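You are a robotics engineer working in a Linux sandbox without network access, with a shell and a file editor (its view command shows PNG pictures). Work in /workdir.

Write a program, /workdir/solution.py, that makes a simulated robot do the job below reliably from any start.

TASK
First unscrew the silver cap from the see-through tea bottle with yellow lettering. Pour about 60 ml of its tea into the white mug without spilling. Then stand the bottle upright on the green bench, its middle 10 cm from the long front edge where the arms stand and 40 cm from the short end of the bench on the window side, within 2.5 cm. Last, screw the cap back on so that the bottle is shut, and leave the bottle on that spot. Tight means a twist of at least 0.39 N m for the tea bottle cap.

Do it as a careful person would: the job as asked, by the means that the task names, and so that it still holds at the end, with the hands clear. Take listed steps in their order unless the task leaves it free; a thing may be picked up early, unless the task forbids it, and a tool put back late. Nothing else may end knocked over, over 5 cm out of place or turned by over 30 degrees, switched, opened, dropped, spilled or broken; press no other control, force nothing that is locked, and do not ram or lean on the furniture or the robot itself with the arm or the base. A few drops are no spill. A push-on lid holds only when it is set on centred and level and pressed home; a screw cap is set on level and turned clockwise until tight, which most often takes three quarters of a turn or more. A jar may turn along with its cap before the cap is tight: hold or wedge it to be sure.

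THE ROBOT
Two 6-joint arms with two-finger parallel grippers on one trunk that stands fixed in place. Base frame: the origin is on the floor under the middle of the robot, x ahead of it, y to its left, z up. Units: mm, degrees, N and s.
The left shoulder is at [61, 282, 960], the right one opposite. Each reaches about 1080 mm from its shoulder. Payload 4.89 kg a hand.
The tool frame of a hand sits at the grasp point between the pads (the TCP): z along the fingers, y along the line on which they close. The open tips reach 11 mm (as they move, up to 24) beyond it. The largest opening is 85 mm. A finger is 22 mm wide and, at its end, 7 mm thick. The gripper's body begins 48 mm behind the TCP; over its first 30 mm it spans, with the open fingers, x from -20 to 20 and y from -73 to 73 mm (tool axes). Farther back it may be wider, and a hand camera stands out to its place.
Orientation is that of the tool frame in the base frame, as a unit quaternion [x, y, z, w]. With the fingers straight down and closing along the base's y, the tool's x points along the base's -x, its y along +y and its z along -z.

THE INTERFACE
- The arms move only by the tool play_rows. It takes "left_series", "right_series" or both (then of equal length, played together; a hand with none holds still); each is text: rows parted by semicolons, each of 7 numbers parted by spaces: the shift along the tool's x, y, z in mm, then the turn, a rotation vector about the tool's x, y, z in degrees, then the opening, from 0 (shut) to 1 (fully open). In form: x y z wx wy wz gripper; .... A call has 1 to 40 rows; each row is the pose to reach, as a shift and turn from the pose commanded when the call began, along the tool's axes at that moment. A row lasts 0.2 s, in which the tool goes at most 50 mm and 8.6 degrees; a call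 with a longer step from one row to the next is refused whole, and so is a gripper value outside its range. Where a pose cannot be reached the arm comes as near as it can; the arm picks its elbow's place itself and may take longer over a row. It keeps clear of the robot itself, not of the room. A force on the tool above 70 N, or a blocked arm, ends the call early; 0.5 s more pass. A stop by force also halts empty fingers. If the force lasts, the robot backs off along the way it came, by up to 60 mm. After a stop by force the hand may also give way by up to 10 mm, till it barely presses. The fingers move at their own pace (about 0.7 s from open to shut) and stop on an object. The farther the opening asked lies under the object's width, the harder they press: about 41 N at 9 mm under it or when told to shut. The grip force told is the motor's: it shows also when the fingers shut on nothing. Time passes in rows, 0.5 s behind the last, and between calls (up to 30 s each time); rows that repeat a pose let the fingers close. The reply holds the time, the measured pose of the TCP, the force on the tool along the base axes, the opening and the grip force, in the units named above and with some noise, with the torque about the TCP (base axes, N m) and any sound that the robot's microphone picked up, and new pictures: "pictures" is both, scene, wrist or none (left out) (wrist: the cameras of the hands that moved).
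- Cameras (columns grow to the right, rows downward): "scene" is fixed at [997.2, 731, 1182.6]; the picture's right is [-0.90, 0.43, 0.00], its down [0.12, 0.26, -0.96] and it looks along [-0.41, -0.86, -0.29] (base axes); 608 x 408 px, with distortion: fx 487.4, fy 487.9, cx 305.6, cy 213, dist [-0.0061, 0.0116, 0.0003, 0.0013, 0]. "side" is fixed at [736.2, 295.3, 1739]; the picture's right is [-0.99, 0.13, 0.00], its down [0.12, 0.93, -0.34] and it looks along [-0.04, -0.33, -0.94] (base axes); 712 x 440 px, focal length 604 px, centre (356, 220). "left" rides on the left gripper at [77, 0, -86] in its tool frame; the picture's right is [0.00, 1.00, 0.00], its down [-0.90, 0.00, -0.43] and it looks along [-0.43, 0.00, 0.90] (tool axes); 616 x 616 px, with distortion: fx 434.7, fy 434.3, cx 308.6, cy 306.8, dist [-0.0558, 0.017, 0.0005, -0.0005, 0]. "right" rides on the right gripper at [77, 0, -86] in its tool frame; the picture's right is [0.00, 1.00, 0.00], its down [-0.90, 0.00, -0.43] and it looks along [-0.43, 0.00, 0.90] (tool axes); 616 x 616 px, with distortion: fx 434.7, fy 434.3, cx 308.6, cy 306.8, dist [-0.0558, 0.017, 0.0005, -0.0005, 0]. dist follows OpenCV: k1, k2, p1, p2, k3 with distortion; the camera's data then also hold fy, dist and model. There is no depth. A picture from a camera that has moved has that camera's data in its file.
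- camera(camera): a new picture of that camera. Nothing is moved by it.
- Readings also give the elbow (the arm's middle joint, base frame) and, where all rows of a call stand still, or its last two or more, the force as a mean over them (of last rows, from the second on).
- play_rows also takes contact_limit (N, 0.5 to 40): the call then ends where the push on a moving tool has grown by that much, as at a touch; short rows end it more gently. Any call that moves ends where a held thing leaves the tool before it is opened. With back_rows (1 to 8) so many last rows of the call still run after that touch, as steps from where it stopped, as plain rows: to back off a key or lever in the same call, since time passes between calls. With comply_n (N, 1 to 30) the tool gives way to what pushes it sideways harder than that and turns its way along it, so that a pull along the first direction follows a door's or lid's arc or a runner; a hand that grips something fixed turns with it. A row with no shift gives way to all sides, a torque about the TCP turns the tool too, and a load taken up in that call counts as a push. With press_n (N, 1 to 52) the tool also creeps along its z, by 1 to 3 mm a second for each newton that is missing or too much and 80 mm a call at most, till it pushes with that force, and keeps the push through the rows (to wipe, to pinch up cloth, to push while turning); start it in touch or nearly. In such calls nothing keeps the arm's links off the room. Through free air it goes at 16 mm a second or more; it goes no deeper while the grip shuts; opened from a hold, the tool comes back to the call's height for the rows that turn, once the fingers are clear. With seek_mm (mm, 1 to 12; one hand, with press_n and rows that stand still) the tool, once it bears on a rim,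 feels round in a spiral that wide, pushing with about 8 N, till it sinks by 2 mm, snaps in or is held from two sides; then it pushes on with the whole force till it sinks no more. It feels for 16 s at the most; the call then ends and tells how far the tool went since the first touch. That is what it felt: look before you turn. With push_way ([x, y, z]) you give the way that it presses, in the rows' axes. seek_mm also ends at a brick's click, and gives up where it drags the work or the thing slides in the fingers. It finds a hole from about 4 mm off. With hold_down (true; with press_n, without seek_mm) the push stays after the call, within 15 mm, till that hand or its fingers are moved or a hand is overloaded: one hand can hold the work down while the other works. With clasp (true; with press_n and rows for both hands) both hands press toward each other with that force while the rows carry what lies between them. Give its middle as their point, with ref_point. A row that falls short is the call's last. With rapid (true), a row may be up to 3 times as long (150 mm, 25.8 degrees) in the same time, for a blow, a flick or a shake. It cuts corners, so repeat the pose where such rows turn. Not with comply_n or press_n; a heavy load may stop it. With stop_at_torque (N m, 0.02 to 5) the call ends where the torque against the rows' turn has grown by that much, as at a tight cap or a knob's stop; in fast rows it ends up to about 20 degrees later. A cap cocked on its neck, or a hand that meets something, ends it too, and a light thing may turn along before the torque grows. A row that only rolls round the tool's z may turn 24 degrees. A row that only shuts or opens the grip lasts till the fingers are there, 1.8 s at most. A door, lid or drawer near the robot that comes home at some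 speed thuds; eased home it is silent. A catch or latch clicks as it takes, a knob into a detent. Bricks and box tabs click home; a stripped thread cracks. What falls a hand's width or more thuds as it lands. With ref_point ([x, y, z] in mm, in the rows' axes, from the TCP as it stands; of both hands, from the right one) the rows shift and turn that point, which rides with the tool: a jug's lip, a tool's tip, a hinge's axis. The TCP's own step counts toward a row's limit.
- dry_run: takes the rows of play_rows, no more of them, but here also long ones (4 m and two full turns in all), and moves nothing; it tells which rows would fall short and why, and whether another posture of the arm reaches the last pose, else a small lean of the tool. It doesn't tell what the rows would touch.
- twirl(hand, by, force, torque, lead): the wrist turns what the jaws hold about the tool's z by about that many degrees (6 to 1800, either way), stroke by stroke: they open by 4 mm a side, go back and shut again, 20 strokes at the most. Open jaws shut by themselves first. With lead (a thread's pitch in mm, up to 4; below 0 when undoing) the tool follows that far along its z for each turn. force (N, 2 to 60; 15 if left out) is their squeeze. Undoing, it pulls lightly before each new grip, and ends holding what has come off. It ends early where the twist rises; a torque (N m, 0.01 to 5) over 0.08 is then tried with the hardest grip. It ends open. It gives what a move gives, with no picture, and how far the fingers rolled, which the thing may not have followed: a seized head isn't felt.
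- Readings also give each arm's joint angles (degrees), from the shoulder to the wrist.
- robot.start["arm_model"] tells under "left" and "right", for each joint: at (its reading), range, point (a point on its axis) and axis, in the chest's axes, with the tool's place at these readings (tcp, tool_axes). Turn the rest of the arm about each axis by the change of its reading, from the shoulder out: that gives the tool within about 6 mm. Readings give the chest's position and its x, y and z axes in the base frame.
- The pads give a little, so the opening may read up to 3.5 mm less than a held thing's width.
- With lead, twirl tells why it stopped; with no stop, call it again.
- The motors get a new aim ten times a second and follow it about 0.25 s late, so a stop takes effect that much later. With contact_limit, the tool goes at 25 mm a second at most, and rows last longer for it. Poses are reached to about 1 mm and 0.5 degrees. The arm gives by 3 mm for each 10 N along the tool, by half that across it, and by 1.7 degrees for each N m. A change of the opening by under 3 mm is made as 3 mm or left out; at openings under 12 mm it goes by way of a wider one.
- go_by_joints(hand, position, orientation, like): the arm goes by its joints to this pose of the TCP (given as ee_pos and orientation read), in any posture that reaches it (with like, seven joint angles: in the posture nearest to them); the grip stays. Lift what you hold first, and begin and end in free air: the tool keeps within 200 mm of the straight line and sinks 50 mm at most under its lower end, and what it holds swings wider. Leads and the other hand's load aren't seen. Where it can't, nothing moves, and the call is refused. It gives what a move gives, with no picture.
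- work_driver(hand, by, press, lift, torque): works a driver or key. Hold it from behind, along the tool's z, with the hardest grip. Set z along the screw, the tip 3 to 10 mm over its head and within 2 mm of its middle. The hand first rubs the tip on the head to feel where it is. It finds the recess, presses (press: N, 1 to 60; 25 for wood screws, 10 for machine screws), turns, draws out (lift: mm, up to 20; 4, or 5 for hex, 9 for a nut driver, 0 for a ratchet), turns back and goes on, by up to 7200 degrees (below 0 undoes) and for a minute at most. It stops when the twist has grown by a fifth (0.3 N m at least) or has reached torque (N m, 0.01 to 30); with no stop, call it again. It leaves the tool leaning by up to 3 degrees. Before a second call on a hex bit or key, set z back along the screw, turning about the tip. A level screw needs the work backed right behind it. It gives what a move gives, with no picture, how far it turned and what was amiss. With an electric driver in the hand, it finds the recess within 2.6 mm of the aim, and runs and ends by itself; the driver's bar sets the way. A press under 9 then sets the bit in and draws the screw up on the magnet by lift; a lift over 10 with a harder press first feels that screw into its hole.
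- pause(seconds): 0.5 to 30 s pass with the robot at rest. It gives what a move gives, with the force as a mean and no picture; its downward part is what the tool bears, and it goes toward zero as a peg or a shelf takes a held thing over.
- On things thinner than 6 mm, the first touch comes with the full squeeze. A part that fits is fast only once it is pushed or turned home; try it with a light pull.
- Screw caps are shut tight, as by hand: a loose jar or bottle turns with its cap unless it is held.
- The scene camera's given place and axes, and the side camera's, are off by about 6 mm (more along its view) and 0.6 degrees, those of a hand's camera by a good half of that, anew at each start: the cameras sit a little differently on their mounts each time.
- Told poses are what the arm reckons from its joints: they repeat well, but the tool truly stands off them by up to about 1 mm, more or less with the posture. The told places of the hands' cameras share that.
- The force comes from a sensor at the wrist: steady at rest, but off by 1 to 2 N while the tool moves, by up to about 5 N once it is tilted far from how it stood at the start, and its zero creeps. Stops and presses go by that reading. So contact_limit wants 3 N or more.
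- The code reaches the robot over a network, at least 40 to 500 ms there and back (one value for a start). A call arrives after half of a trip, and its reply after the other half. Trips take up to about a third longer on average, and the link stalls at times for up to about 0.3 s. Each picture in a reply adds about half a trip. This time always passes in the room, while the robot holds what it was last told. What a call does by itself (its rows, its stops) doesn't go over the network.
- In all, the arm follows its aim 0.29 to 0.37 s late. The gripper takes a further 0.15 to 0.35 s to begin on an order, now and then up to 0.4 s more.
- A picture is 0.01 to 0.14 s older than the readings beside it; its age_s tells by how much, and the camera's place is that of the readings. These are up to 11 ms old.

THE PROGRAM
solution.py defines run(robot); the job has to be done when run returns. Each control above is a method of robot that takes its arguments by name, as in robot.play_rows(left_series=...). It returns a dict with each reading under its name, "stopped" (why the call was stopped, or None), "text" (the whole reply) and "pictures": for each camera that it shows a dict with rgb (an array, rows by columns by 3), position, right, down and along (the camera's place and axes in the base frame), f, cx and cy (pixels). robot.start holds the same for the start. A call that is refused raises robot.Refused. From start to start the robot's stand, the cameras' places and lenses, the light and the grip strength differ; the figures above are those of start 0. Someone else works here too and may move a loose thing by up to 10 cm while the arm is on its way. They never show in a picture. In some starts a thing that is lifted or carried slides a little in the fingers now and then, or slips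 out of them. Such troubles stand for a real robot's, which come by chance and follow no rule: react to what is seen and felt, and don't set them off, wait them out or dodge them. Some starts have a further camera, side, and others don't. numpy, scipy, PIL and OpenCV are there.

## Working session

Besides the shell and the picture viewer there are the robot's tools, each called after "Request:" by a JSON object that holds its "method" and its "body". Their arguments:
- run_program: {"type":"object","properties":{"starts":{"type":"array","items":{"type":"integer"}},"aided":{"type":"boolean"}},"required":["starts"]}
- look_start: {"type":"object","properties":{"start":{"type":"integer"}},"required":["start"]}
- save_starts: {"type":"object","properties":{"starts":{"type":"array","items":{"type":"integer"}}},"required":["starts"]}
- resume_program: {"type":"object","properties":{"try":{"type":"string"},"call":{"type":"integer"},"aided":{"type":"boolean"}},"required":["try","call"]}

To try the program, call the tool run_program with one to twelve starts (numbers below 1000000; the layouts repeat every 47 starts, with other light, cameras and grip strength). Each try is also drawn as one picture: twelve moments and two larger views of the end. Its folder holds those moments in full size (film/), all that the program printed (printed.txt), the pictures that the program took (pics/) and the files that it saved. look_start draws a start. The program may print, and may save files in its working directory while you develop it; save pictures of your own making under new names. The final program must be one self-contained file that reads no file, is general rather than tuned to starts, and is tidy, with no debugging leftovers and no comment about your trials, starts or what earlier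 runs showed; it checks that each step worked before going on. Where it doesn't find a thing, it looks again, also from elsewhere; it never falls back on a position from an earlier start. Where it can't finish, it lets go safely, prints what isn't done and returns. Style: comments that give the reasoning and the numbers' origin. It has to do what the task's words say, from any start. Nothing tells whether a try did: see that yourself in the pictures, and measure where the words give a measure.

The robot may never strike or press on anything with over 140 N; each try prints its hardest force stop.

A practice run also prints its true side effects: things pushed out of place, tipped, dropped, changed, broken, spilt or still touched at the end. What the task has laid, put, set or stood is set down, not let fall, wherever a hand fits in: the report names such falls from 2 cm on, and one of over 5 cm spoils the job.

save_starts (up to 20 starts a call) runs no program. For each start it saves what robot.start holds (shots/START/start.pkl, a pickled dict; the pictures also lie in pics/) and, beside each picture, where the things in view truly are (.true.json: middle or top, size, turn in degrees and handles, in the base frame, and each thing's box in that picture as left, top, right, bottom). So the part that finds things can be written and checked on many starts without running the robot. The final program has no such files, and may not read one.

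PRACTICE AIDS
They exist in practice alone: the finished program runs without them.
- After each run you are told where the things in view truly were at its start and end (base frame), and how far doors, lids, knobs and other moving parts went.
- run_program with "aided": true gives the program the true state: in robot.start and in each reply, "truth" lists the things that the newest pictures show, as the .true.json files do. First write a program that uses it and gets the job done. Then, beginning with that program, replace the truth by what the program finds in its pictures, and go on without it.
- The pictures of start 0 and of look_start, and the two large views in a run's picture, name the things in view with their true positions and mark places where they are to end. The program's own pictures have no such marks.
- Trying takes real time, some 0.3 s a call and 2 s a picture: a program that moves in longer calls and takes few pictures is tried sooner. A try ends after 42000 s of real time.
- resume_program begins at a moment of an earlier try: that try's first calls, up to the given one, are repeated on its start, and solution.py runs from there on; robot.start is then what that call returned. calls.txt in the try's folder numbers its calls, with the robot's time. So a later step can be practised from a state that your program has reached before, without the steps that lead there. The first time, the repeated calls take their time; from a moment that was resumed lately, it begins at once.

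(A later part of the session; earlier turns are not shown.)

```bash
cd /workdir; ls; wc -l src/*.py dbg.py x2.py; cat src/00_head.py src/10_camera.py src/20_models.py
```

```text
build.sh
crop.py
dbg.py
dev.py
e1.py
e2.py
e3.py
e4.py
e5.py
e6.py
e7.py
errs.pkl
fcal.py
k2.py
k3.py
k4.py
kin.py
lib0.py
mm.py
mont.py
pics
runs
shots
solution.py
src
start0
t1.py
t10.py
t11.py
t12.py
t13.py
t14.py
t15.py
t16.py
t17.py
t18.py
t2.py
t3.py
t4.py
t5.py
t6.py
t7.py
t8.py
t9.py
tab.py
v
vis.py
x1.py
x2.py
zoom.py
   35 src/00_head.py
  136 src/10_camera.py
  107 src/20_models.py
  124 src/30_find.py
  131 src/40_arm.py
  245 src/50_job.py
    4 src/80_run.py
   65 dbg.py
   25 x2.py
  872 total
import itertools

import cv2
import numpy as np
from scipy.spatial.transform import Rotation

UP = np.array([0.0, 0.0, 1.0])

# The robot, from its description.
MAX_OPENING = 85.0
CAMERA_PLACE = np.array([77.0, 0.0, -86.0])     # a hand camera in its tool frame
LEFT_BASE = np.array([60.0, 420.0, 0.0])        # the left arm's first axis
LEFT_REACH = 865.0                              # from there, with the fingers down over a bottle
CAMERA_SLANT = 25.5                             # its view leans this far toward the fingers

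# The job.
SPOT = (100.0, 400.0)       # from the bench's front edge and from its end on the window side
POUR_ML = 60.0

# The things, as measured in pictures and with the jaws.
TRIM = 10.5                 # the brown edging round the green mat
BOTTLE_WIDTH = 81.6         # as the jaws read it
CAP_WIDTH = 77.0
BOTTLE_HEIGHT = 180.0
CAP_HEIGHT = 18.0
CAP_SEAT = 163.0            # the shut cap's lower edge above the bottle's foot
MUG_HEIGHT = 95.0
INNER_RADIUS = 40.0
MOUTH_RADIUS = 33.0
WEIR_HEAD = 2.5             # the tea stands this high over the lip when the flow has all but died
THREAD_PITCH = 4.0

GRIP_HEIGHT = 80.0          # above the bottle's centre of mass, and the wrist clears the bench
APPROACH_YAW = 15.0         # the right hand comes a little from its own side

# ---------------------------------------------------------------- cameras and outline fitting

def unit(v):
    return v / np.linalg.norm(v, axis=-1, keepdims=True)


def turn(rotvec_deg):
    return Rotation.from_rotvec(rotvec_deg, degrees=True).as_matrix()


class View:
    """One picture with its camera. `axes` holds right, down and along as columns."""

    def __init__(self, picture):
        self.rgb = np.asarray(picture["rgb"])
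        self.place = np.array(picture["position"], float)
        self.axes = np.column_stack([picture[k] for k in ("right", "down", "along")])
        self.f = np.array([picture["f"], picture.get("fy", picture["f"])], float)
        self.centre = np.array([picture["cx"], picture["cy"]], float)
        self.dist = np.array(picture.get("dist", np.zeros(5)), float)
        self.free = np.ones(self.rgb.shape[:2], np.float32)      # 0 where the own hand is in the way
        self.smooth = cv2.GaussianBlur(self.rgb.astype(np.float32), (0, 0), 0.8)
        # On a log scale an edge has the same strength in dim and in bright light.
        self.log = np.log(self.smooth + 20.0)
        self.grey = self.log.mean(axis=2)

    def project(self, points):
        local = (points - self.place) @ self.axes
        depth = np.maximum(local[..., 2], 1.0)
        x, y = np.clip(local[..., 0] / depth, -2, 2), np.clip(local[..., 1] / depth, -2, 2)
        k1, k2, p1, p2, k3 = self.dist
        r2 = x * x + y * y
        k = 1 + r2 * (k1 + r2 * (k2 + r2 * k3))
        bent = np.stack([x * k + 2 * p1 * x * y + p2 * (r2 + 2 * x * x),
                         y * k + p1 * (r2 + 2 * y * y) + 2 * p2 * x * y], axis=-1)
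        return bent * self.f + self.centre

    def on_plane(self, pixels, height):
        """Where the lines of sight through these pixels meet a level plane."""
        lens = np.array([[self.f[0], 0, self.centre[0]], [0, self.f[1], self.centre[1]], [0, 0, 1]])
        flat = cv2.undistortPoints(pixels.reshape(-1, 1, 2).astype(float), lens, self.dist)[:, 0]
        rays = np.column_stack([flat, np.ones(len(flat))]) @ self.axes.T
        return self.place + rays * (height - self.place[2]) / np.minimum(rays[:, 2:], -1e-3)

    def ratio(self, a, b):
        """The log ratio of two colour channels (0 red, 1 green, 2 blue), which shade leaves alone."""
        return self.log[..., a] - self.log[..., b]

    def sees(self, points):
        return sample(self.free, self.project(points), cv2.BORDER_CONSTANT) > 0.99


def sample(image, pixels, border=cv2.BORDER_REPLICATE):
    """The image's values at any array of (column, row) positions."""
    flat = pixels.reshape(-1, 2).astype(np.float32)
    count = len(flat)
    flat = np.vstack([flat, np.zeros((-count % 1024, 2), np.float32)])    # remap wants a grid
    values = cv2.remap(image, flat.reshape(-1, 1024, 2), None, cv2.INTER_LINEAR, borderMode=border)
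    return values.reshape((-1,) + image.shape[2:])[:count].reshape(pixels.shape[:-1] + image.shape[2:])


class Outline:
    """Fits a model's edges to a picture.

    model(params) takes rows of parameters and gives, for each row, the edge points, their
    tangents and a direction out of the thing (all in 3D), and which points count. `sign` tells
    for each point whether the feature is higher (1) or lower (-1) inside, or may be either (0).
    """

    def __init__(self, view, model, sign, feature=None, strong=0.04):
        self.view, self.model, self.sign, self.strong = view, model, np.asarray(sign), strong
        feature = view.log if feature is None else feature
        self.feature = feature.reshape(feature.shape[:2] + (-1,))

    def pixels(self, params):
        points, tangents, outward, counts = self.model(np.atleast_2d(params))
        at = self.view.project(points)
        along = self.view.project(points + 0.5 * tangents) - at
        normal = unit(np.stack([along[..., 1], -along[..., 0]], axis=-1) + 1e-9)
        side = np.sum((self.view.project(points + 0.5 * outward) - at) * normal, axis=-1)
        seen = counts & (sample(self.view.free, at, cv2.BORDER_CONSTANT) > 0.99)
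        return at, normal * np.where(side < 0, -1, 1)[..., None], seen

    def slope(self, at, normal, reach, sign):
        """How steeply the feature changes across the edge, per pixel."""
        step = (sample(self.feature, at - reach * normal) - sample(self.feature, at + reach * normal))
        step = step / (2 * min(reach, 1.5))          # an edge is about 3 px wide
        return np.where(sign == 0, np.sqrt((step ** 2).mean(axis=-1)), sign * step.mean(axis=-1))

    def score(self, params, reach=1.0):
        """For each row, the share of the visible outline that lies on an edge."""
        at, normal, seen = self.pixels(params)
        hit = np.clip(self.slope(at, normal, reach, self.sign) / self.strong, 0, 1)
        return (hit * seen).sum(axis=-1) / np.maximum(seen.sum(axis=-1), 0.25 * seen.shape[-1])

    def refine(self, params, prior, spread, reaches=(5, 3, 2, 2)):
        """Gauss-Newton steps onto the nearest good edges; `spread` is the prior's uncertainty."""
        params, spread = np.array(params, float), np.asarray(spread, float)
        for reach in reaches:
            nudged = np.vstack([params, params + 0.01 * np.eye(len(params))])
            at, normal, seen = self.pixels(nudged)
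            jacobian = np.sum((at[1:] - at[0]) * normal[0], axis=-1).T / 0.01
            offsets = np.arange(-reach, reach + 0.01, 0.25)
            line = at[0][:, None] + offsets[:, None] * normal[0][:, None]
            slope = self.slope(line, normal[0][:, None], 0.75, self.sign[:, None])
            peak = np.zeros(slope.shape, bool)
            peak[:, 1:-1] = (slope[:, 1:-1] >= slope[:, :-2]) & (slope[:, 1:-1] >= slope[:, 2:])
            merit = peak * np.sqrt(np.maximum(slope, 0)) * np.exp(-0.5 * (offsets / reach) ** 2)
            best = merit.argmax(axis=1)
            miss = offsets[best]
            rows = np.arange(len(best))
            trust = seen[0] * (merit[rows, best] > 0) * np.clip(slope[rows, best] / self.strong, 0, 1)
            change = np.zeros(len(params))
            for _ in range(6):                       # reweighting drops points on foreign edges
                weight = trust / (1 + ((miss - jacobian @ change) / (0.3 * reach)) ** 2)
                change = np.linalg.solve((jacobian.T * weight) @ jacobian + np.diag(spread ** -2.0),
                                         (jacobian.T * weight) @ miss + (prior - params) / spread ** 2)
            params += change
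        return params

    def search(self, prior, spread, candidates, reach=2.5, keep=6):
        """Refines the best few of the candidates; gives the winner and its score."""
        prior, candidates = np.asarray(prior, float), np.asarray(candidates, float)
        scores = np.concatenate([self.score(candidates[i:i + 400], reach)
                                 for i in range(0, len(candidates), 400)])
        reaches = (2 * reach, reach, 2, 2)
        fits = np.array([self.refine(c, prior, spread, reaches)
                         for c in candidates[np.argsort(-scores)[:keep]]])
        scores = self.score(fits)
        return fits[scores.argmax()], float(scores.max())


def grid(centre, *ranges):
    """All combinations of offsets from `centre`; a range is (half width, step) or None."""
    axes = [[0.0] if r is None else np.arange(-r[0], r[0] + 1e-6, r[1]) for r in ranges]
    return np.asarray(centre, float) + np.array(list(itertools.product(*axes)))
# ---------------------------------------------------------------- what the things look like

def finger_edges():
    """The sharp edges of the two open finger pads in the tool frame, as measured in pictures."""
    edges = [((-11, 42.5, -20), (-11, 42.5, 4), (-1, 0, 0), -1, 14),     # dark pad, far edge
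             ((-6, 42.5, 10.2), (6, 42.5, 10.2), (0, 0, 1), -1, 8),      # dark pad, tip
             ((11, 43.75, -24), (11, 43.75, 5), (0, -1, 0), 1, 12),      # light strip, inner edge
             ((11, 49, -24), (11, 49, -10), (0, 1, 0), 1, 6),            # light strip, outer edge
             ((11, 44.5, 6.9), (11, 48.2, 6.9), (0, 0, 1), 0, 5),        # light strip, tip
             ((7.7, 44.5, -27.8), (7.7, 48.2, -27.8), (-1, 0, 0), 1, 6)]  # light strip, heel
    rows = []
    for start, end, outward, sign, count in edges:
        for mirror in np.array([[1, 1, 1], [1, -1, 1]]):
            rows += [[*(p * mirror), *(unit(np.subtract(end, start)) * mirror), *(outward * mirror), sign]
                     for p in np.linspace(start, end, count)]
    rows = np.array(rows)
    return rows[:, :3], rows[:, 3:6], rows[:, 6:9], rows[:, 9]


def mount_error(view, tcp, tool):
    """How far the told place of a hand camera is off, from where its own open fingers show.

    The told place is off by some 3 mm, but the jaws pass the bottle with only 1 mm a side.
    Gives a shift and a turn in the tool's axes, and the score of the fit.
    """
    points, tangents, outward, sign = finger_edges()
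    camera = (view.place - tcp) @ tool

    def model(params):
        moved = (points - camera - params[:, None, :3]) @ turn(params[:, 3:]) + camera
        return tcp + moved @ tool.T, tangents @ tool.T, outward @ tool.T, True

    candidates = grid(np.zeros(6), (10, 1), (7, 1), (14, 2), None, None, None)
    return Outline(view, model, sign).search(np.zeros(6), [3, 2.5, 4.5, 0.35, 0.35, 0.35], candidates,
                                             reach=4, keep=12)


def own_hand_mask(view, tcp, tool, opening):
    """1 where the picture is free of the camera's own fingers and palm."""
    free = np.ones(view.rgb.shape[:2], np.uint8)
    half, tip = opening / 2, 12 + 0.4 * (MAX_OPENING - opening)
    pad = [(x, half + y, z) for x in (-12, 12) for y, z in ((-0.7, tip), (8, tip), (-0.7, -30), (22, -8), (35, -45))]
    link = [(x, y, z) for x in (-20, 20) for y, z in ((half + 5, -27), (half + 18, -30), (22, -55), (75, -55))]
    palm = [(x, y, z) for x in (-20, 14) for y in (-30, 30) for z in (-55, -60)]
    for part in (pad, link, palm):
        for mirror in ((1, 1, 1), (1, -1, 1)):
            pixels = view.project(tcp + (np.array(part) * mirror) @ tool.T)
            cv2.fillConvexPoly(free, cv2.convexHull(pixels.round().astype(np.int32)), 0)
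    return free.astype(np.float32)


class Lathe:
    """The outline of a turned shape, from any side.

    `walls` are (radius, height) pairs joined by a surface whose two outlines show; `rings` are
    circular edges, with the span of their angle counted from the side that faces the camera.
    `colours` are the weights of log red, green and blue in which its edges show best.
    """

    def __init__(self, walls=(), rings=(), colours=None):
        self.colours = colours
        rows = []
        for (r0, h0), (r1, h1), count, sign in walls:
            lean = (r0 - r1) / (h1 - h0)
            rows += [(r, h, lean, side, sign) for side in (-1, 1)
                     for r, h in np.linspace((r0, h0), (r1, h1), count)]
        self.wall_count = len(rows)
        for r, h, (first, last), count, sign in rings:
            rows += [(r, h, 0, angle, sign) for angle in np.radians(np.linspace(first, last, count))]
        self.radius, self.height, self.lean, self.angle, self.sign = np.array(rows, float).T

    def edges(self, view, foot, axis):
        """Edge points for rows of foot points and axes, as Outline wants them."""
        foot, axis = np.broadcast_arrays(foot[:, None], np.atleast_2d(axis)[:, None])
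        sight = view.place - foot
        above = np.sum(sight * axis, axis=-1)
        level = sight - above[..., None] * axis
        front = unit(level)
        # A wall's outline lies where the line of sight grazes it.
        graze = (self.radius - self.lean * (above - self.height)) / np.linalg.norm(level, axis=-1)
        wall = np.arange(len(self.radius)) < self.wall_count
        angle = np.where(wall, self.angle * np.arccos(np.clip(graze, -1, 1)), self.angle)[..., None]
        radial = np.cos(angle) * front + np.sin(angle) * np.cross(axis, front)
        points = foot + self.height[:, None] * axis + self.radius[:, None] * radial
        outward = radial + self.lean[:, None] * axis
        tangents = np.where(wall[:, None], unit(np.cross(outward, view.place - points)), np.cross(axis, radial))
        # The far side of a ring shows only from above it.
        shows = np.where(wall, np.abs(graze) < 0.97, (np.cos(self.angle) > 0) | (above > self.height + 10))
        return points, tangents, outward, shows

    def outline(self, view, placed):
        """`placed` turns rows of parameters into foot points and axes."""
        feature = None if self.colours is None else view.log @ np.array(self.colours, np.float32)
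        return Outline(view, lambda params: self.edges(view, *placed(params)), self.sign, feature)


# Sizes as measured in close pictures. The white mug and the shiny top of the cap are lighter
# than what lies behind them. The smoky bottle is darker, and less green where it mirrors the room.
BODY_WALLS = [((42.2, 8), (42.2, 150), 30, -1), ((40.9, 155), (36.9, 159), 3, -1)]
FOOT_RING = (40.8, 1, (-75, 75), 16, -1)
OPEN_BOTTLE = Lathe(BODY_WALLS + [((35.3, 162), (35.3, 178), 5, -1)],
                    [FOOT_RING, (34.8, 179.7, (0, 345), 24, 0)], colours=(-1, 2, 0))
SHUT_BOTTLE = Lathe(BODY_WALLS + [((39.9, 165), (39.9, 179), 4, 0)],
                    [FOOT_RING, (39.7, 180.7, (0, 345), 24, 0), (39.7, 163, (-75, 75), 12, 0)], colours=(-1, 2, 0))
MUG = Lathe([((39.6, 8), (39.6, 90), 12, 1)],
            [(39.6, 94.7, (110, 250), 20, 1), (35.7, 94.7, (0, 345), 24, -1), (38, 2, (-60, 60), 12, 1)])
CAP = Lathe([], [(39.2, 18, (90, 270), 30, 1), (39.2, 18, (-80, 80), 20, 0), (39.5, 0, (-50, 50), 12, 0)])
```

```bash
cd /workdir; cat src/30_find.py src/40_arm.py
```

```text
# ---------------------------------------------------------------- finding things in pictures

def green(view):
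    """The bench's mat: green 0.6 to 0.9 over red; unlike the blue pail it isn't under blue."""
    return (view.ratio(1, 0) > 0.3) & (view.ratio(1, 2) > 0)


def mat_corner(view, height):
    """The mat's front corner on the window side (the robot's right), and the front edge's yaw.

    The mat's border is laid onto a plane at this height; None unless both edges show.
    """
    mask = cv2.morphologyEx(green(view).astype(np.uint8), cv2.MORPH_OPEN, np.ones((3, 3), np.uint8))
    contours = cv2.findContours(mask, cv2.RETR_EXTERNAL, cv2.CHAIN_APPROX_NONE)[0]
    if not contours:
        return None
    pixels = max(contours, key=cv2.contourArea)[:, 0]
    inside = cv2.erode(view.free, np.ones((7, 7)), borderValue=0)[pixels[:, 1], pixels[:, 0]] > 0
    if inside.sum() < 200:
        return None
    border = view.on_plane(pixels[inside], height)
    fits = []
    for yaw in np.arange(-20, 20, 0.1):
        spots = (border @ turn(yaw * UP))[:, :2]
        on_edge = np.abs(spots - np.percentile(spots, 3, axis=0)) < 2
        fits.append((on_edge.sum(), yaw, spots, on_edge))
    _, yaw, spots, on_edge = max(fits, key=lambda fit: fit[0])
    if on_edge.sum(axis=0).min() < 80:
        return None
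    return turn(yaw * UP) @ [np.median(spots[on_edge[:, 0], 0]), np.median(spots[on_edge[:, 1], 1]), height], yaw


def amber(view):
    """Tea: far redder than blue, and redder than green, which the yellow cloth and letters aren't."""
    return (view.ratio(0, 2) > 0.7) & (view.ratio(0, 1) > 0.1) & (view.ratio(1, 2) > 0.45)


def pale(view):
    """White or silver: little colour, and lighter than most of the picture."""
    return (np.ptp(view.log, axis=2) < 0.3) & (view.grey > np.median(view.grey))


def spots_of_colour(view, mask, height):
    """Points on a level plane, 4 px apart, that show within patches of this colour."""
    patches = mask.astype(np.uint8)
    contours = cv2.findContours(patches, cv2.RETR_EXTERNAL, cv2.CHAIN_APPROX_SIMPLE)[0]
    cv2.drawContours(patches, contours, -1, 1, cv2.FILLED)      # a mug's inside lies in shade
    solid = cv2.erode(patches * view.free, np.ones((7, 7), np.uint8))
    pixels = 4 * np.argwhere(solid[::4, ::4])[:, ::-1]
    return view.on_plane(pixels, height) if len(pixels) else np.zeros((0, 3))


def fit_upright(view, shape, feet, height, height_spread):
    """The best fit of an upright shape from among these foot points, and its score."""
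    outline = shape.outline(view, lambda foot: (foot, UP))
    return outline.search(height * UP, [1e4, 1e4, height_spread], feet, reach=3, keep=8)


def fit_held(view, shape, foot, axis, tcp, tool, slide, depth, pitch):
    """The foot and axis of a held thing, both in the tool frame, and the score of the fit.

    The flat pads keep it centred and square between them, but it can shift in their plane and
    pitch about the line on which they close. `slide` (along its axis), `depth` (across it) and
    `pitch` are the (half width, step) of the search round the given foot and axis.
    """
    across = np.cross(axis, [0, 1, 0])

    def placed(params):
        swing = turn(params[:, 3:4] * [0, 1, 0] + params[:, 4:5] * across)
        shifted = foot + params[:, :3] @ np.array([axis, across, [0, 1, 0]])
        return np.einsum("nij,nj->ni", swing, shifted), swing @ axis

    def in_room(params):
        feet, axes = placed(params)
        return tcp + feet @ tool.T, axes @ tool.T

    params, score = shape.outline(view, in_room).search(
        np.zeros(5), [slide[0], depth[0], 0.5, pitch[0], 0.5],
        grid(np.zeros(5), slide, depth, None, pitch, None), reach=5, keep=12)
    feet, axes = placed(params[None])
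    return feet[0], axes[0], score


def tea_in_bottle(view, foot):
    """Millilitres in the standing bottle, from the height of the amber patch.

    Its top is the far edge of the surface and its bottom the near edge of the bottle's floor.
    Taking both from one picture cancels what the camera and the foot are off by.
    """
    def height_of(span, heights):
        ring = Lathe([], [(INNER_RADIUS, 0, span, 41, 1)], colours=(1, -1, 0))
        outline = ring.outline(view, lambda rise: (foot + rise * UP, UP))
        at, normal, seen = outline.pixels(heights[:, None])
        slope = np.median(outline.slope(at, normal, 1.5, ring.sign) * seen, axis=1)
        return heights[slope.argmax()], slope.max()

    surface, contrast = height_of((115, 245), np.arange(2, 120, 0.1))
    floor, _ = height_of((-60, 60), np.arange(-3, 6, 0.1))
    return np.pi * INNER_RADIUS ** 2 * (surface - floor - 2.4) / 1000 if contrast > 0.03 else None


def tea_kept(tilt):
    """Millilitres that stay in the bottle when it has been held at this tilt till the flow dies."""
    sin, cos = np.sin(np.radians(tilt)), np.cos(np.radians(tilt))
    heights = np.arange(2.5, BOTTLE_HEIGHT)
    radii = np.interp(heights, [153, 160], [INNER_RADIUS, MOUTH_RADIUS])
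    surface = (heights * cos - radii * sin)[heights > 160].max() + WEIR_HEAD
    fill = np.clip((surface - heights * cos) / sin / radii, -1, 1)
    return np.sum(radii ** 2 * (np.arccos(-fill) + fill * np.sqrt(1 - fill ** 2))) / 1000


def tilt_that_keeps(millilitres):
    tilts = np.arange(110, 20, -0.25)
    return np.interp(millilitres, [tea_kept(tilt) for tilt in tilts], tilts)


def bare_mat(view, corner, bench_axes):
    """A function that tells how far bench points are from anything but bare mat in this picture."""
    cell = 2.0
    ahead, along = np.meshgrid(np.arange(0, 520, cell), np.arange(0, 900, cell), indexing="ij")
    points = corner + np.stack([ahead, along, 0 * ahead], axis=-1) @ bench_axes.T
    bare = sample(green(view) * view.free, view.project(points), cv2.BORDER_CONSTANT) > 0.7
    room = cell * cv2.distanceTransform(bare.astype(np.uint8), cv2.DIST_L2, 5)
    return lambda spots: sample(room, ((spots - corner) @ bench_axes)[..., 1::-1] / cell, cv2.BORDER_CONSTANT)
# ---------------------------------------------------------------- the arms

class Trouble(Exception):
    """A step that could not be done."""


def pointing_down(yaw, tilt=0.0):
    """Fingers down, leaning by `tilt` toward the heading `yaw`, which the camera looks along too."""
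    return turn(yaw * UP) @ turn([0, -tilt, 0]) @ np.diag([-1.0, 1.0, -1.0])


def pointing_level(yaw, dip=0.0):
    """Fingers toward the heading `yaw` and dipped by `dip`, with the camera on top."""
    return turn(yaw * UP) @ turn([0, dip, 0]) @ np.array([[0.0, 0, 1], [0, -1, 0], [1, 0, 0]])


def heading(yaw):
    return turn(yaw * UP)[:, 0]


def yaw_of(direction):
    return np.degrees(np.arctan2(direction[1], direction[0]))


def apart(a, b):
    """The distance as seen from above."""
    return np.linalg.norm((a - b)[..., :2], axis=-1)


def shares(*row_counts):
    """How much of a move is done after each row; the slowest part sets their number."""
    count = max(1, int(np.ceil(max(row_counts))))
    return np.arange(1, count + 1) / count


class Arm:
    """One arm with its hand camera, moved by poses in the base frame."""

    def __init__(self, robot, hand):
        self.robot, self.hand = robot, hand
        self.opening, self.mount = 1.0, np.zeros(6)
        self.read(robot.start)
        view = View(robot.start["pictures"][hand])
        self.camera_place, self.camera_axes = (view.place - self.tcp) @ self.tool, self.tool.T @ view.axes

    def read(self, reply):
        self.tcp, self.force, self.torque, self.joints = (
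            np.array(reply[f"{self.hand}_{key}"], float) for key in ("ee_pos", "force", "torque", "joint angles"))
        self.tool = Rotation.from_quat(reply[f"{self.hand}_orientation"]).as_matrix()
        self.width = reply[f"{self.hand}_gripper_width"]
        self.stopped = reply["stopped"]

    def look(self, masked=True):
        view = View(self.robot.camera(camera=self.hand)["pictures"][self.hand])
        # The camera's place is newer than the last readings, at which the arm was still settling.
        self.tool = Rotation.from_matrix(view.axes @ self.camera_axes.T).as_matrix()
        self.tcp = view.place - self.tool @ self.camera_place
        view.place = view.place + self.tool @ self.mount[:3]
        view.axes = self.tool @ turn(self.mount[3:]) @ self.tool.T @ view.axes
        if masked:
            view.free = own_hand_mask(view, self.tcp, self.tool, self.width)
        return view

    def calibrate(self):
        """Finds how the camera sits on the open hand; another background may help a poor fit."""
        for _ in range(3):
            mount, score = mount_error(self.look(masked=False), self.tcp, self.tool)
            if score > 0.7:
                self.mount = mount
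                return
            self.move(self.tcp + [-40, 0, 30])
        raise Trouble(f"the {self.hand} camera doesn't show its own fingers")

    def follow(self, poses, **options):
        """Plays one row for each (position, tool) pose. True unless it was stopped on the way."""
        start, axes = self.tcp, self.tool
        while poses:
            rows = []
            for position, tool in poses[:40]:
                swing = Rotation.from_matrix(axes.T @ tool).as_rotvec(degrees=True)
                if np.linalg.norm(swing) > 170:      # a rotation vector flips over at 180 degrees
                    break
                rows.append([*(position - start) @ axes, *swing, self.opening])
            series = "; ".join(" ".join(f"{value:.3f}" for value in row) for row in rows)
            self.read(self.robot.play_rows(**{f"{self.hand}_series": series}, **options))
            if self.stopped:
                return False
            (start, axes), poses = poses[len(rows) - 1], poses[len(rows):]
        return True

    def line(self, position, tool=None, pace=30.0, spin=7.0):
        """Poses from here to there, at most `pace` mm and `spin` degrees apart."""
        swing = np.zeros(3) if tool is None else Rotation.from_matrix(tool @ self.tool.T).as_rotvec(degrees=True)
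        return [(self.tcp + share * (position - self.tcp), turn(share * swing) @ self.tool)
                for share in shares(np.linalg.norm(position - self.tcp) / pace, np.linalg.norm(swing) / spin)]

    def travel(self, poses, **options):
        """Follows poses through free air, so it has to arrive."""
        if not self.follow(poses, **options) or np.linalg.norm(self.tcp - poses[-1][0]) > 8:
            raise Trouble(f"the {self.hand} arm did not get where it should ({self.stopped or 'out of reach'})")

    def move(self, position, tool=None, pace=30.0, spin=7.0):
        self.travel(self.line(position, tool, pace, spin))

    def feel(self, position, tool=None, pace=2.0, limit=4.0):
        """Moves gently; True if it touched something before the end."""
        return not self.follow(self.line(position, tool, pace, 2.0), contact_limit=limit)

    def grip(self, opening):
        """The fingers need up to 0.75 s to begin and 0.7 s to move, so the pose is held for 6 rows."""
        self.opening = opening
        self.follow([(self.tcp, self.tool)] * 6)

    def holds(self, width):
        return self.opening == 0 and abs(self.width - width) < 3

    def swing(self, position, yaw, tilt=0.0):
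        """Moves a hand that points down. The wrist isn't endless, so yaw 170 to -170 is the long way."""
        tilt_now = np.degrees(np.arctan2(-self.tool[2, 0], -self.tool[2, 2]))
        yaw_now = yaw_of(self.tool[:, 1]) - 90
        yaw_now += 360 * round((self.joints[6] - self.joints[0] - yaw_now) / 360)
        self.travel([(self.tcp + share * (position - self.tcp),
                      pointing_down(yaw_now + share * (yaw - yaw_now), tilt_now + share * (tilt - tilt_now)))
                     for share in shares(np.linalg.norm(position - self.tcp) / 30,
                                         np.hypot(yaw - yaw_now, tilt - tilt_now) / 7.5)])

    def watch(self, target, yaw, slant, distance):
        """Aims the camera at the target along the heading `yaw`, `slant` degrees off straight down."""
        tilt = slant - CAMERA_SLANT
        camera = target + distance * (np.cos(np.radians(slant)) * UP - np.sin(np.radians(slant)) * heading(yaw))
        self.swing(camera - pointing_down(yaw, tilt) @ CAMERA_PLACE, yaw, tilt)
```

```bash
cd /workdir; cat src/50_job.py src/80_run.py dbg.py x2.py build.sh
```

```text
# ---------------------------------------------------------------- the job

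class Job:
    """The right hand holds the bottle from the side; the left works the cap and watches."""

    def __init__(self, robot):
        self.robot = robot
        self.left, self.right = Arm(robot, "left"), Arm(robot, "right")
        self.corner = self.bench_axes = None
        self.bottle = self.mug = self.cap = None     # where their feet were last seen
        self.level_tool = pointing_level(APPROACH_YAW)

    # ---- the bench

    def on_bench(self, ahead, along, up=0.0):
        """A point by its distances from the front edge, the window end and the top."""
        return self.corner + self.bench_axes @ [ahead, along, up]

    def find_bench(self):
        """Two lines of sight to the corner give its place and the height of the top."""
        sights = []
        for elsewhere in ([520, -300, 1220], [520, -480, 1220], [600, -120, 1250], [420, -350, 1280], None):
            view = self.right.look()
            found = mat_corner(view, view.place[2] - 450)       # any plane will do for a direction
            if found is not None:
                sights.append((view.place, (found[0] - view.place) / 450, found[1]))
                gap = sights[0][1] - sights[-1][1]
                if np.linalg.norm(gap) > 0.15:
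                    break
                # Step to the corner's other side, where it still shows between the fingers.
                side = 130 if self.right.tcp[1] < found[0][1] + 20 else -90
                elsewhere = [self.right.tcp[0], found[0][1] + side, self.right.tcp[2]]
            if elsewhere is None:
                raise Trouble("the corner of the green bench wasn't found")
            self.right.swing(np.array(elsewhere, float), 0)
        else:
            raise Trouble("the corner of the green bench was seen from one place only")
        (a, ray_a, yaw_a), (b, ray_b, yaw_b) = sights[0], sights[-1]
        drop = np.linalg.lstsq(np.column_stack([ray_a, -ray_b]), b - a, rcond=None)[0]
        self.bench_axes = turn((yaw_a + yaw_b) / 2 * UP)
        self.corner = (a + drop[0] * ray_a + b + drop[1] * ray_b) / 2 - self.bench_axes @ [TRIM, TRIM, 0]
        self.goal = self.on_bench(*SPOT)

    def sight(self, view, shape, colour, colour_height, expected=None, raised=0.0, height_spread=1.5):
        """The foot of an upright thing on the bench (or `raised` above it), or None.

        It is sought all over the picture as well as where it is expected, since it may have
        been moved. A true outline scores 0.7 to 1, a chance one 0.6 at most.
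        """
        height = self.corner[2] + raised
        feet = spots_of_colour(view, colour(view), height + colour_height) - colour_height * UP
        ahead, along, _ = ((feet - self.corner) @ self.bench_axes).T
        feet = feet[(ahead > 10) & (ahead < 520) & (along > 10) & (along < 1000)]
        if expected is not None:
            step = np.linalg.norm(expected - view.place) / 150          # 3 px
            feet = np.vstack([feet, grid(expected, (5 * step, step), (5 * step, step), None)])
        if len(feet) == 0:
            return None
        foot, score = fit_upright(view, shape, feet, height, height_spread)
        return foot if score > 0.65 else None

    # ---- taking hold of the bottle

    def get_ready(self):
        """The left hand waits over the bench; the right turns its fingers level, clear of all."""
        self.left.watch(self.on_bench(170, 560), 0, CAMERA_SLANT, 520)
        clear = self.on_bench(-170, 120, 380)
        self.right.swing(clear, 0)
        # This posture has the wrist flipped, so that the forearm stays above and behind the hand.
        self.right.read(self.robot.go_by_joints(
            hand="right", position=clear.tolist(), like=[15, 25, 0, 125, 60, -75, 0],
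            orientation=Rotation.from_matrix(pointing_level(APPROACH_YAW, 20)).as_quat().tolist()))

    def seek_bottle(self, shape):
        """Looks over the bench from in front of it, from several places if need be."""
        for along in (280, 120, 440, 0):
            self.right.move(self.on_bench(-150, along, 250), pointing_level(APPROACH_YAW, 12))
            self.bottle = self.sight(self.right.look(), shape, amber, 10, height_spread=3)
            if self.bottle is not None:
                return
        raise Trouble("the tea bottle wasn't found standing on the bench")

    def before_bottle(self, gap):
        return self.bottle + GRIP_HEIGHT * UP - gap * self.level_tool[:, 2]

    def back_off(self, distance):
        """Draws the open right hand straight back, gently while its fingers are beside the bottle."""
        away = -self.right.tool[:, 2]
        self.right.move(self.right.tcp + 30 * away, pace=5)
        self.right.move(self.right.tcp + (distance - 30) * away)

    def grip_bottle(self, shape):
        """Closes in by stages with a new look at each, and starts over if the bottle has moved."""
        gaps = (220, 160, 110, 60, 30)
        for _ in range(5):
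            if self.bottle is None:
                self.seek_bottle(shape)
            for gap in gaps:
                self.right.move(self.before_bottle(gap), self.level_tool, pace=30 if gap > 150 else 10)
                view, expected = self.right.look(), self.bottle
                self.bottle = self.sight(view, shape, amber, 10, expected)
                if self.bottle is None or apart(self.bottle, expected) > (8 if gap < 150 else 30):
                    break
                if gap == 160:
                    self.tea = tea_in_bottle(view, self.bottle)
            else:
                self.corner[2] = self.bottle[2]      # from this near, the foot tells the height best
                self.right.feel(self.before_bottle(0), self.level_tool, pace=3)
                self.right.grip(0)
                if self.right.holds(BOTTLE_WIDTH):
                    self.held_foot, self.held_axis = np.array([-GRIP_HEIGHT, 0, 0]), np.array([1.0, 0, 0])
                    self.bottle = self.right.tcp * [1, 1, 0] + self.corner[2] * UP
                    return
                self.right.grip(1)
                gap = 0
            if gap < 220:
                self.back_off(220 - gap)
        raise Trouble("the bottle could not be gripped")

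    # ---- the cap

    def wrist_yaw(self, joint_angle, place):
        """The left hand's yaw at which its last joint reads about this when it is over the place."""
        return joint_angle + yaw_of(place - LEFT_BASE) + 9

    def turn_cap(self, degrees, **options):
        """Turns the left hand along the thread, anticlockwise above 0. True unless it was stopped."""
        return self.left.follow([(self.left.tcp + share * degrees / 360 * THREAD_PITCH * UP,
                                  turn(share * degrees * UP) @ self.left.tool)
                                 for share in shares(abs(degrees) / 8)], **options)

    def grip_cap(self, yaw, heights):
        """Comes down on the cap, with a look from each of the heights above it. False if it is gone."""
        raised = self.cap[2] - self.corner[2]
        for height in heights:
            self.left.swing(self.cap + (CAP_HEIGHT + height) * UP, yaw)
            expected, self.cap = self.cap, self.sight(self.left.look(), CAP, pale, CAP_HEIGHT, self.cap, raised)
            if self.cap is None or apart(self.cap, expected) > 12:
                return False
        self.left.feel(self.cap + CAP_HEIGHT * UP, pointing_down(yaw), pace=4)
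        self.left.grip(0)
        return self.left.holds(CAP_WIDTH)

    def unscrew(self):
        self.cap = self.bottle + CAP_SEAT * UP
        yaw = self.wrist_yaw(-160, self.cap)
        if not self.grip_cap(yaw, (70, 30)):
            raise Trouble("the cap could not be gripped")
        for _ in range(4):
            self.turn_cap(320)
            here = self.left.tcp
            if not self.left.feel(here + 10 * UP, pace=1, limit=6):
                self.left.move(here + 60 * UP, pace=10)
                return
            self.left.move(here)
            self.left.grip(1)
            self.left.swing(here, yaw)
            self.left.grip(0)
        raise Trouble("the cap did not come off")

    def cap_yaw(self, place):
        """Beside the bottle the left hand is narrowest toward it with its camera turned away."""
        return (yaw_of(self.bottle - place) + 190) % 360 - 190

    def park_cap(self, room):
        spots = grid(self.on_bench(220, 450), (180, 5), (300, 5), None)
        fit = apart(spots, LEFT_BASE) < LEFT_REACH
        for bottle in (self.bottle, self.goal):
            for behind in (0, 60, 120):              # the right hand lies behind the bottle
                fit &= apart(spots, bottle - behind * self.level_tool[:, 2]) > 135
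        spots = spots[fit]
        spot = spots[np.argmax(np.minimum(room(spots), 65) - 0.03 * apart(spots, self.goal))]
        yaw = self.cap_yaw(spot)
        self.left.swing(spot + 260 * UP, yaw)
        self.left.move(spot + (CAP_HEIGHT + 20) * UP, pointing_down(yaw))
        self.left.feel(spot + (CAP_HEIGHT - 6) * UP)
        self.left.grip(1)
        self.left.move(spot + 260 * UP)
        self.cap = spot

    # ---- carrying and pouring

    def hand_for(self, foot, tilt=0.0):
        """The right hand's pose that puts the held bottle's foot there, tilted to the left."""
        pitch = np.degrees(np.arcsin(self.held_axis[2]))
        tool = self.level_tool @ turn([0, 0, -tilt]) @ turn([0, pitch, 0])
        return foot - tool @ self.held_foot, tool

    def check_hold(self, view):
        """Measures with the left camera how the bottle has slid or swung in the right hand."""
        foot, axis, score = fit_held(view, OPEN_BOTTLE, np.array([-GRIP_HEIGHT - 25, 0, 0]), np.array([1.0, 0, 0]),
                                     self.right.tcp, self.right.tool, (36, 3), (9, 3), (24, 3))
        if score > 0.6:
            self.held_foot, self.held_axis = foot * [1, 0, 1], axis
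        return score > 0.6

    def pouring_pose(self, tilt):
        """The lip comes down toward the mug's middle as the bottle tilts, its body clear of the rim."""
        upright = max(np.cos(np.radians(tilt)), 0)
        lip = (self.mug + (MUG_HEIGHT + 18 + 230 * upright ** 1.5) * UP
               + (6 + 100 * upright ** 2) * self.level_tool[:, 1])
        return self.hand_for(lip - self.level_tool @ turn([0, 0, -tilt]) @ [BOTTLE_HEIGHT, -35, 0], tilt)

    def tilt_bottle(self, start, end, step):
        self.right.travel([self.pouring_pose(start + share * (end - start))
                           for share in shares(abs(end - start) / step)])

    def watch_mug(self):
        yaw = yaw_of(self.mug - LEFT_BASE) - 8
        self.left.watch(self.mug + 170 * UP + 70 * heading(yaw), yaw, 50, 420)

    def pour(self, keep):
        self.right.move(self.right.tcp + 30 * UP, pace=6)
        self.right.move(self.right.tcp + 130 * UP, pace=15)
        self.right.move(*self.pouring_pose(0), pace=20)
        self.watch_mug()
        view = self.left.look()
        self.mug = self.sight(view, MUG, pale, 80, self.mug)
        self.check_hold(view)
        first, last = tilt_that_keeps(self.tea) - 6, tilt_that_keeps(keep)
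        self.right.move(*self.pouring_pose(0), pace=10)
        self.tilt_bottle(0, 45, 2.5)
        self.check_hold(self.left.look())
        self.tilt_bottle(45, first, 2)
        view = self.left.look()
        self.mug = self.sight(view, MUG, pale, 80, self.mug)
        self.check_hold(view)
        self.right.move(*self.pouring_pose(first), pace=3)
        self.tilt_bottle(first, last, 0.25)
        self.right.read(self.robot.pause(seconds=8))
        self.left.look()
        self.tilt_bottle(last, 0, 2.5)
        self.sight(self.left.look(), MUG, pale, 80, self.mug)

    def stand_bottle(self, spot):
        self.left.watch(spot + 120 * UP, -95, 50, 400)
        self.right.move(*self.hand_for(spot + 165 * UP), pace=20)
        for height in (60, 15):
            self.right.move(*self.hand_for(spot + height * UP), pace=10)
            self.check_hold(self.left.look())
        self.right.move(*self.hand_for(spot + 15 * UP), pace=5, spin=2)
        self.right.feel(*self.hand_for(spot - 15 * UP), limit=5)
        self.right.grip(1)
        self.back_off(160)
        self.bottle = spot


def run(robot):
    pass


# ===== practice only
import pickle as _pickle, time as _time
np.set_printoptions(precision=2, suppress=True, linewidth=220)
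class _Spy:
    def __init__(s, robot):
        s._r = robot; s.start = robot.start; s.Refused = robot.Refused; s.n = 0; s.truth = {}; s.last = robot.start; s.tag=''
        s._t(robot.start)
    def _t(s, r):
        for t in r.get('truth', []) or []:
            if isinstance(t, dict):
                o = s.truth.get(t['name'])
                if o and 'centre' in t and t['name'] not in ('tea bottle', 'tea bottle cap') and np.linalg.norm(np.subtract(t['centre'], o['centre'])) > 3:
                    print('   !! moved', t['name'], o['centre'], t['centre'], s.last['time_s'])
                s.truth[t['name']] = t
    def __getattr__(s, name):
        f = getattr(s._r, name)
        def g(**kw):
            r = f(**kw)
            if name == 'dry_run': return r
            s._t(r); s.last = {**s.last, **r}
            if r.get('stopped'): print('   stop', s.last['time_s'], name, r['stopped'][:110])
            if 'sound' in r['text']: print('   SOUND', r['time_s'], [l for l in r['text'].split('\n') if 'sound' in l])
            if name == 'camera':
                import inspect
                s.n += 1; c = kw['camera']
                fn = [x.function for x in inspect.stack()[1:5] if x.function not in ('look', 'g')][0]
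                s.tag = 'p_%02d_%s_%s' % (s.n, c, fn)
                _pickle.dump({'pic': r['pictures'][c], 'r': {k: v for k, v in s.last.items() if k not in ('pictures', 'arm_model')},
                              'mount': getattr(_JOB[0], c).mount if c in ('left', 'right') else None, 'corner': _JOB[0].corner, 'rig': {h: (getattr(_JOB[0], h).camera_place, getattr(_JOB[0], h).camera_axes) for h in ('left', 'right')}}, open(s.tag + '.pkl', 'wb'))
            return r
        return g
_JOB = [None]
_init = Job.__init__
def _new_init(self, robot):
    _JOB[0] = self; _init(self, _Spy(robot))
Job.__init__ = _new_init
def _truth(name):
    t = _JOB[0].robot.truth.get(name)
    return None if t is None else (t['centre'], t.get('tilt'))
def _shape_name(shape): return [k for k, v in globals().items() if v is shape][0]
_fit_upright = fit_upright
def fit_upright(view, shape, *a, **k):
    r = _fit_upright(view, shape, *a, **k); n = _shape_name(shape)
    print('  ', _JOB[0].robot.tag, _JOB[0].robot.last['time_s'], n, r[0], 'q %.2f' % r[1], _truth({'MUG': 'mug', 'CAP': 'tea bottle cap'}.get(n, 'tea bottle')))
    return r
_fit_held = fit_held
def fit_held(view, shape, foot, axis, tcp, tool, *a, **k):
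    r = _fit_held(view, shape, foot, axis, tcp, tool, *a, **k); n = _shape_name(shape)
    t = _truth('tea bottle cap' if 'CAP' in n else 'tea bottle')
    print('  ', _JOB[0].robot.tag, _JOB[0].robot.last['time_s'], 'held', n, 'mid', r[0] + (9 if 'CAP' in n else 90) * r[1], 'axis', np.degrees(np.arcsin(r[1])), 'q %.2f' % r[2], t and ((t[0] - tcp) @ tool, t[1]))
    return r
def _trace(name):
    f = getattr(Job, name)
    def g(self, *a, **k):
        print('>', name, self.robot.last['time_s']); return f(self, *a, **k)
    setattr(Job, name, g)
for _n in ('find_bench get_ready seek_bottle grip_bottle unscrew park_cap pour lift_bottle stand_bottle fetch_cap screw_on let_go_of_bottle').split():
    if hasattr(Job, _n): _trace(_n)
def show(a, tag=''):
    print('    ', tag, a.hand, _JOB[0].robot.last['time_s'], a.tcp, 'F', a.force, 'T', a.torque, 'w', a.width, 'q', a.joints)
_tea = tea_in_bottle
def tea_in_bottle(*a):
    r = _tea(*a); print('   TEA', r); return r
def run(robot):
    j=Job(robot)
    j.left.calibrate(); j.right.calibrate(); j.find_bench(); print(j.corner,yaw_of(j.bench_axes[:,0]))
    j.get_ready()
    j.seek_bottle(SHUT_BOTTLE)
    j.mug=j.sight(j.right.look(),MUG,pale,80)
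    j.grip_bottle(SHUT_BOTTLE); show(j.right)
    room=bare_mat(j.left.look(),j.corner,j.bench_axes)
    tc=j.turn_cap
    def tc2(d,**k):
        for i in range(4): tc(d/4,**k); show(j.left)
    j.turn_cap=tc2
    j.unscrew(); show(j.left); j.turn_cap=tc
    j.park_cap(room); print(j.cap, room(j.cap[None])); show(j.left)
    t0=j.tea
    j.pour(t0-60); print(tilt_that_keeps(t0-60))
    j.stand_bottle(j.goal)
    j.grip_bottle(OPEN_BOTTLE); print('POURED',t0-j.tea); show(j.right)
    yaw=j.wrist_yaw(160,j.bottle)
    j.left.swing(j.bottle+250*UP,yaw); j.left.look(); j.left.swing(j.bottle+210*UP,yaw); j.left.look(); j.left.swing(j.bottle+260*UP,yaw)
    yaw=j.cap_yaw(j.cap); j.left.swing(j.cap+260*UP,yaw)
    print(j.grip_cap(yaw,(150,70,30))); show(j.left)
    j.left.move(j.left.tcp+240*UP,pace=20)
    j.left.swing(j.bottle+250*UP,j.wrist_yaw(160,j.bottle)); show(j.left)
    fit_held(j.left.look(),CAP,np.array([0,0,18.]),np.array([0,0,-1.]),j.left.tcp,j.left.tool,(8,2),(8,2),(12,3))
#!/bin/bash
# build.sh            -> final ; build.sh dbg [exp.py] -> practice
cd /workdir
python3 - "$@" <<'PY'
import sys,glob
parts=[open(f).read().strip('\n') for f in sorted(glob.glob('src/*.py'))]
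s=''
for p in parts:
    s+=('' if not s else '\n\n' if p.startswith('    ') else '\n\n\n')+p
s+='\n'
if len(sys.argv)>1: s+=open('dbg.py').read()
if len(sys.argv)>2: s+=open(sys.argv[2]).read()
open('solution.py','w').write(s)
compile(s,'solution.py','exec')
PY
```

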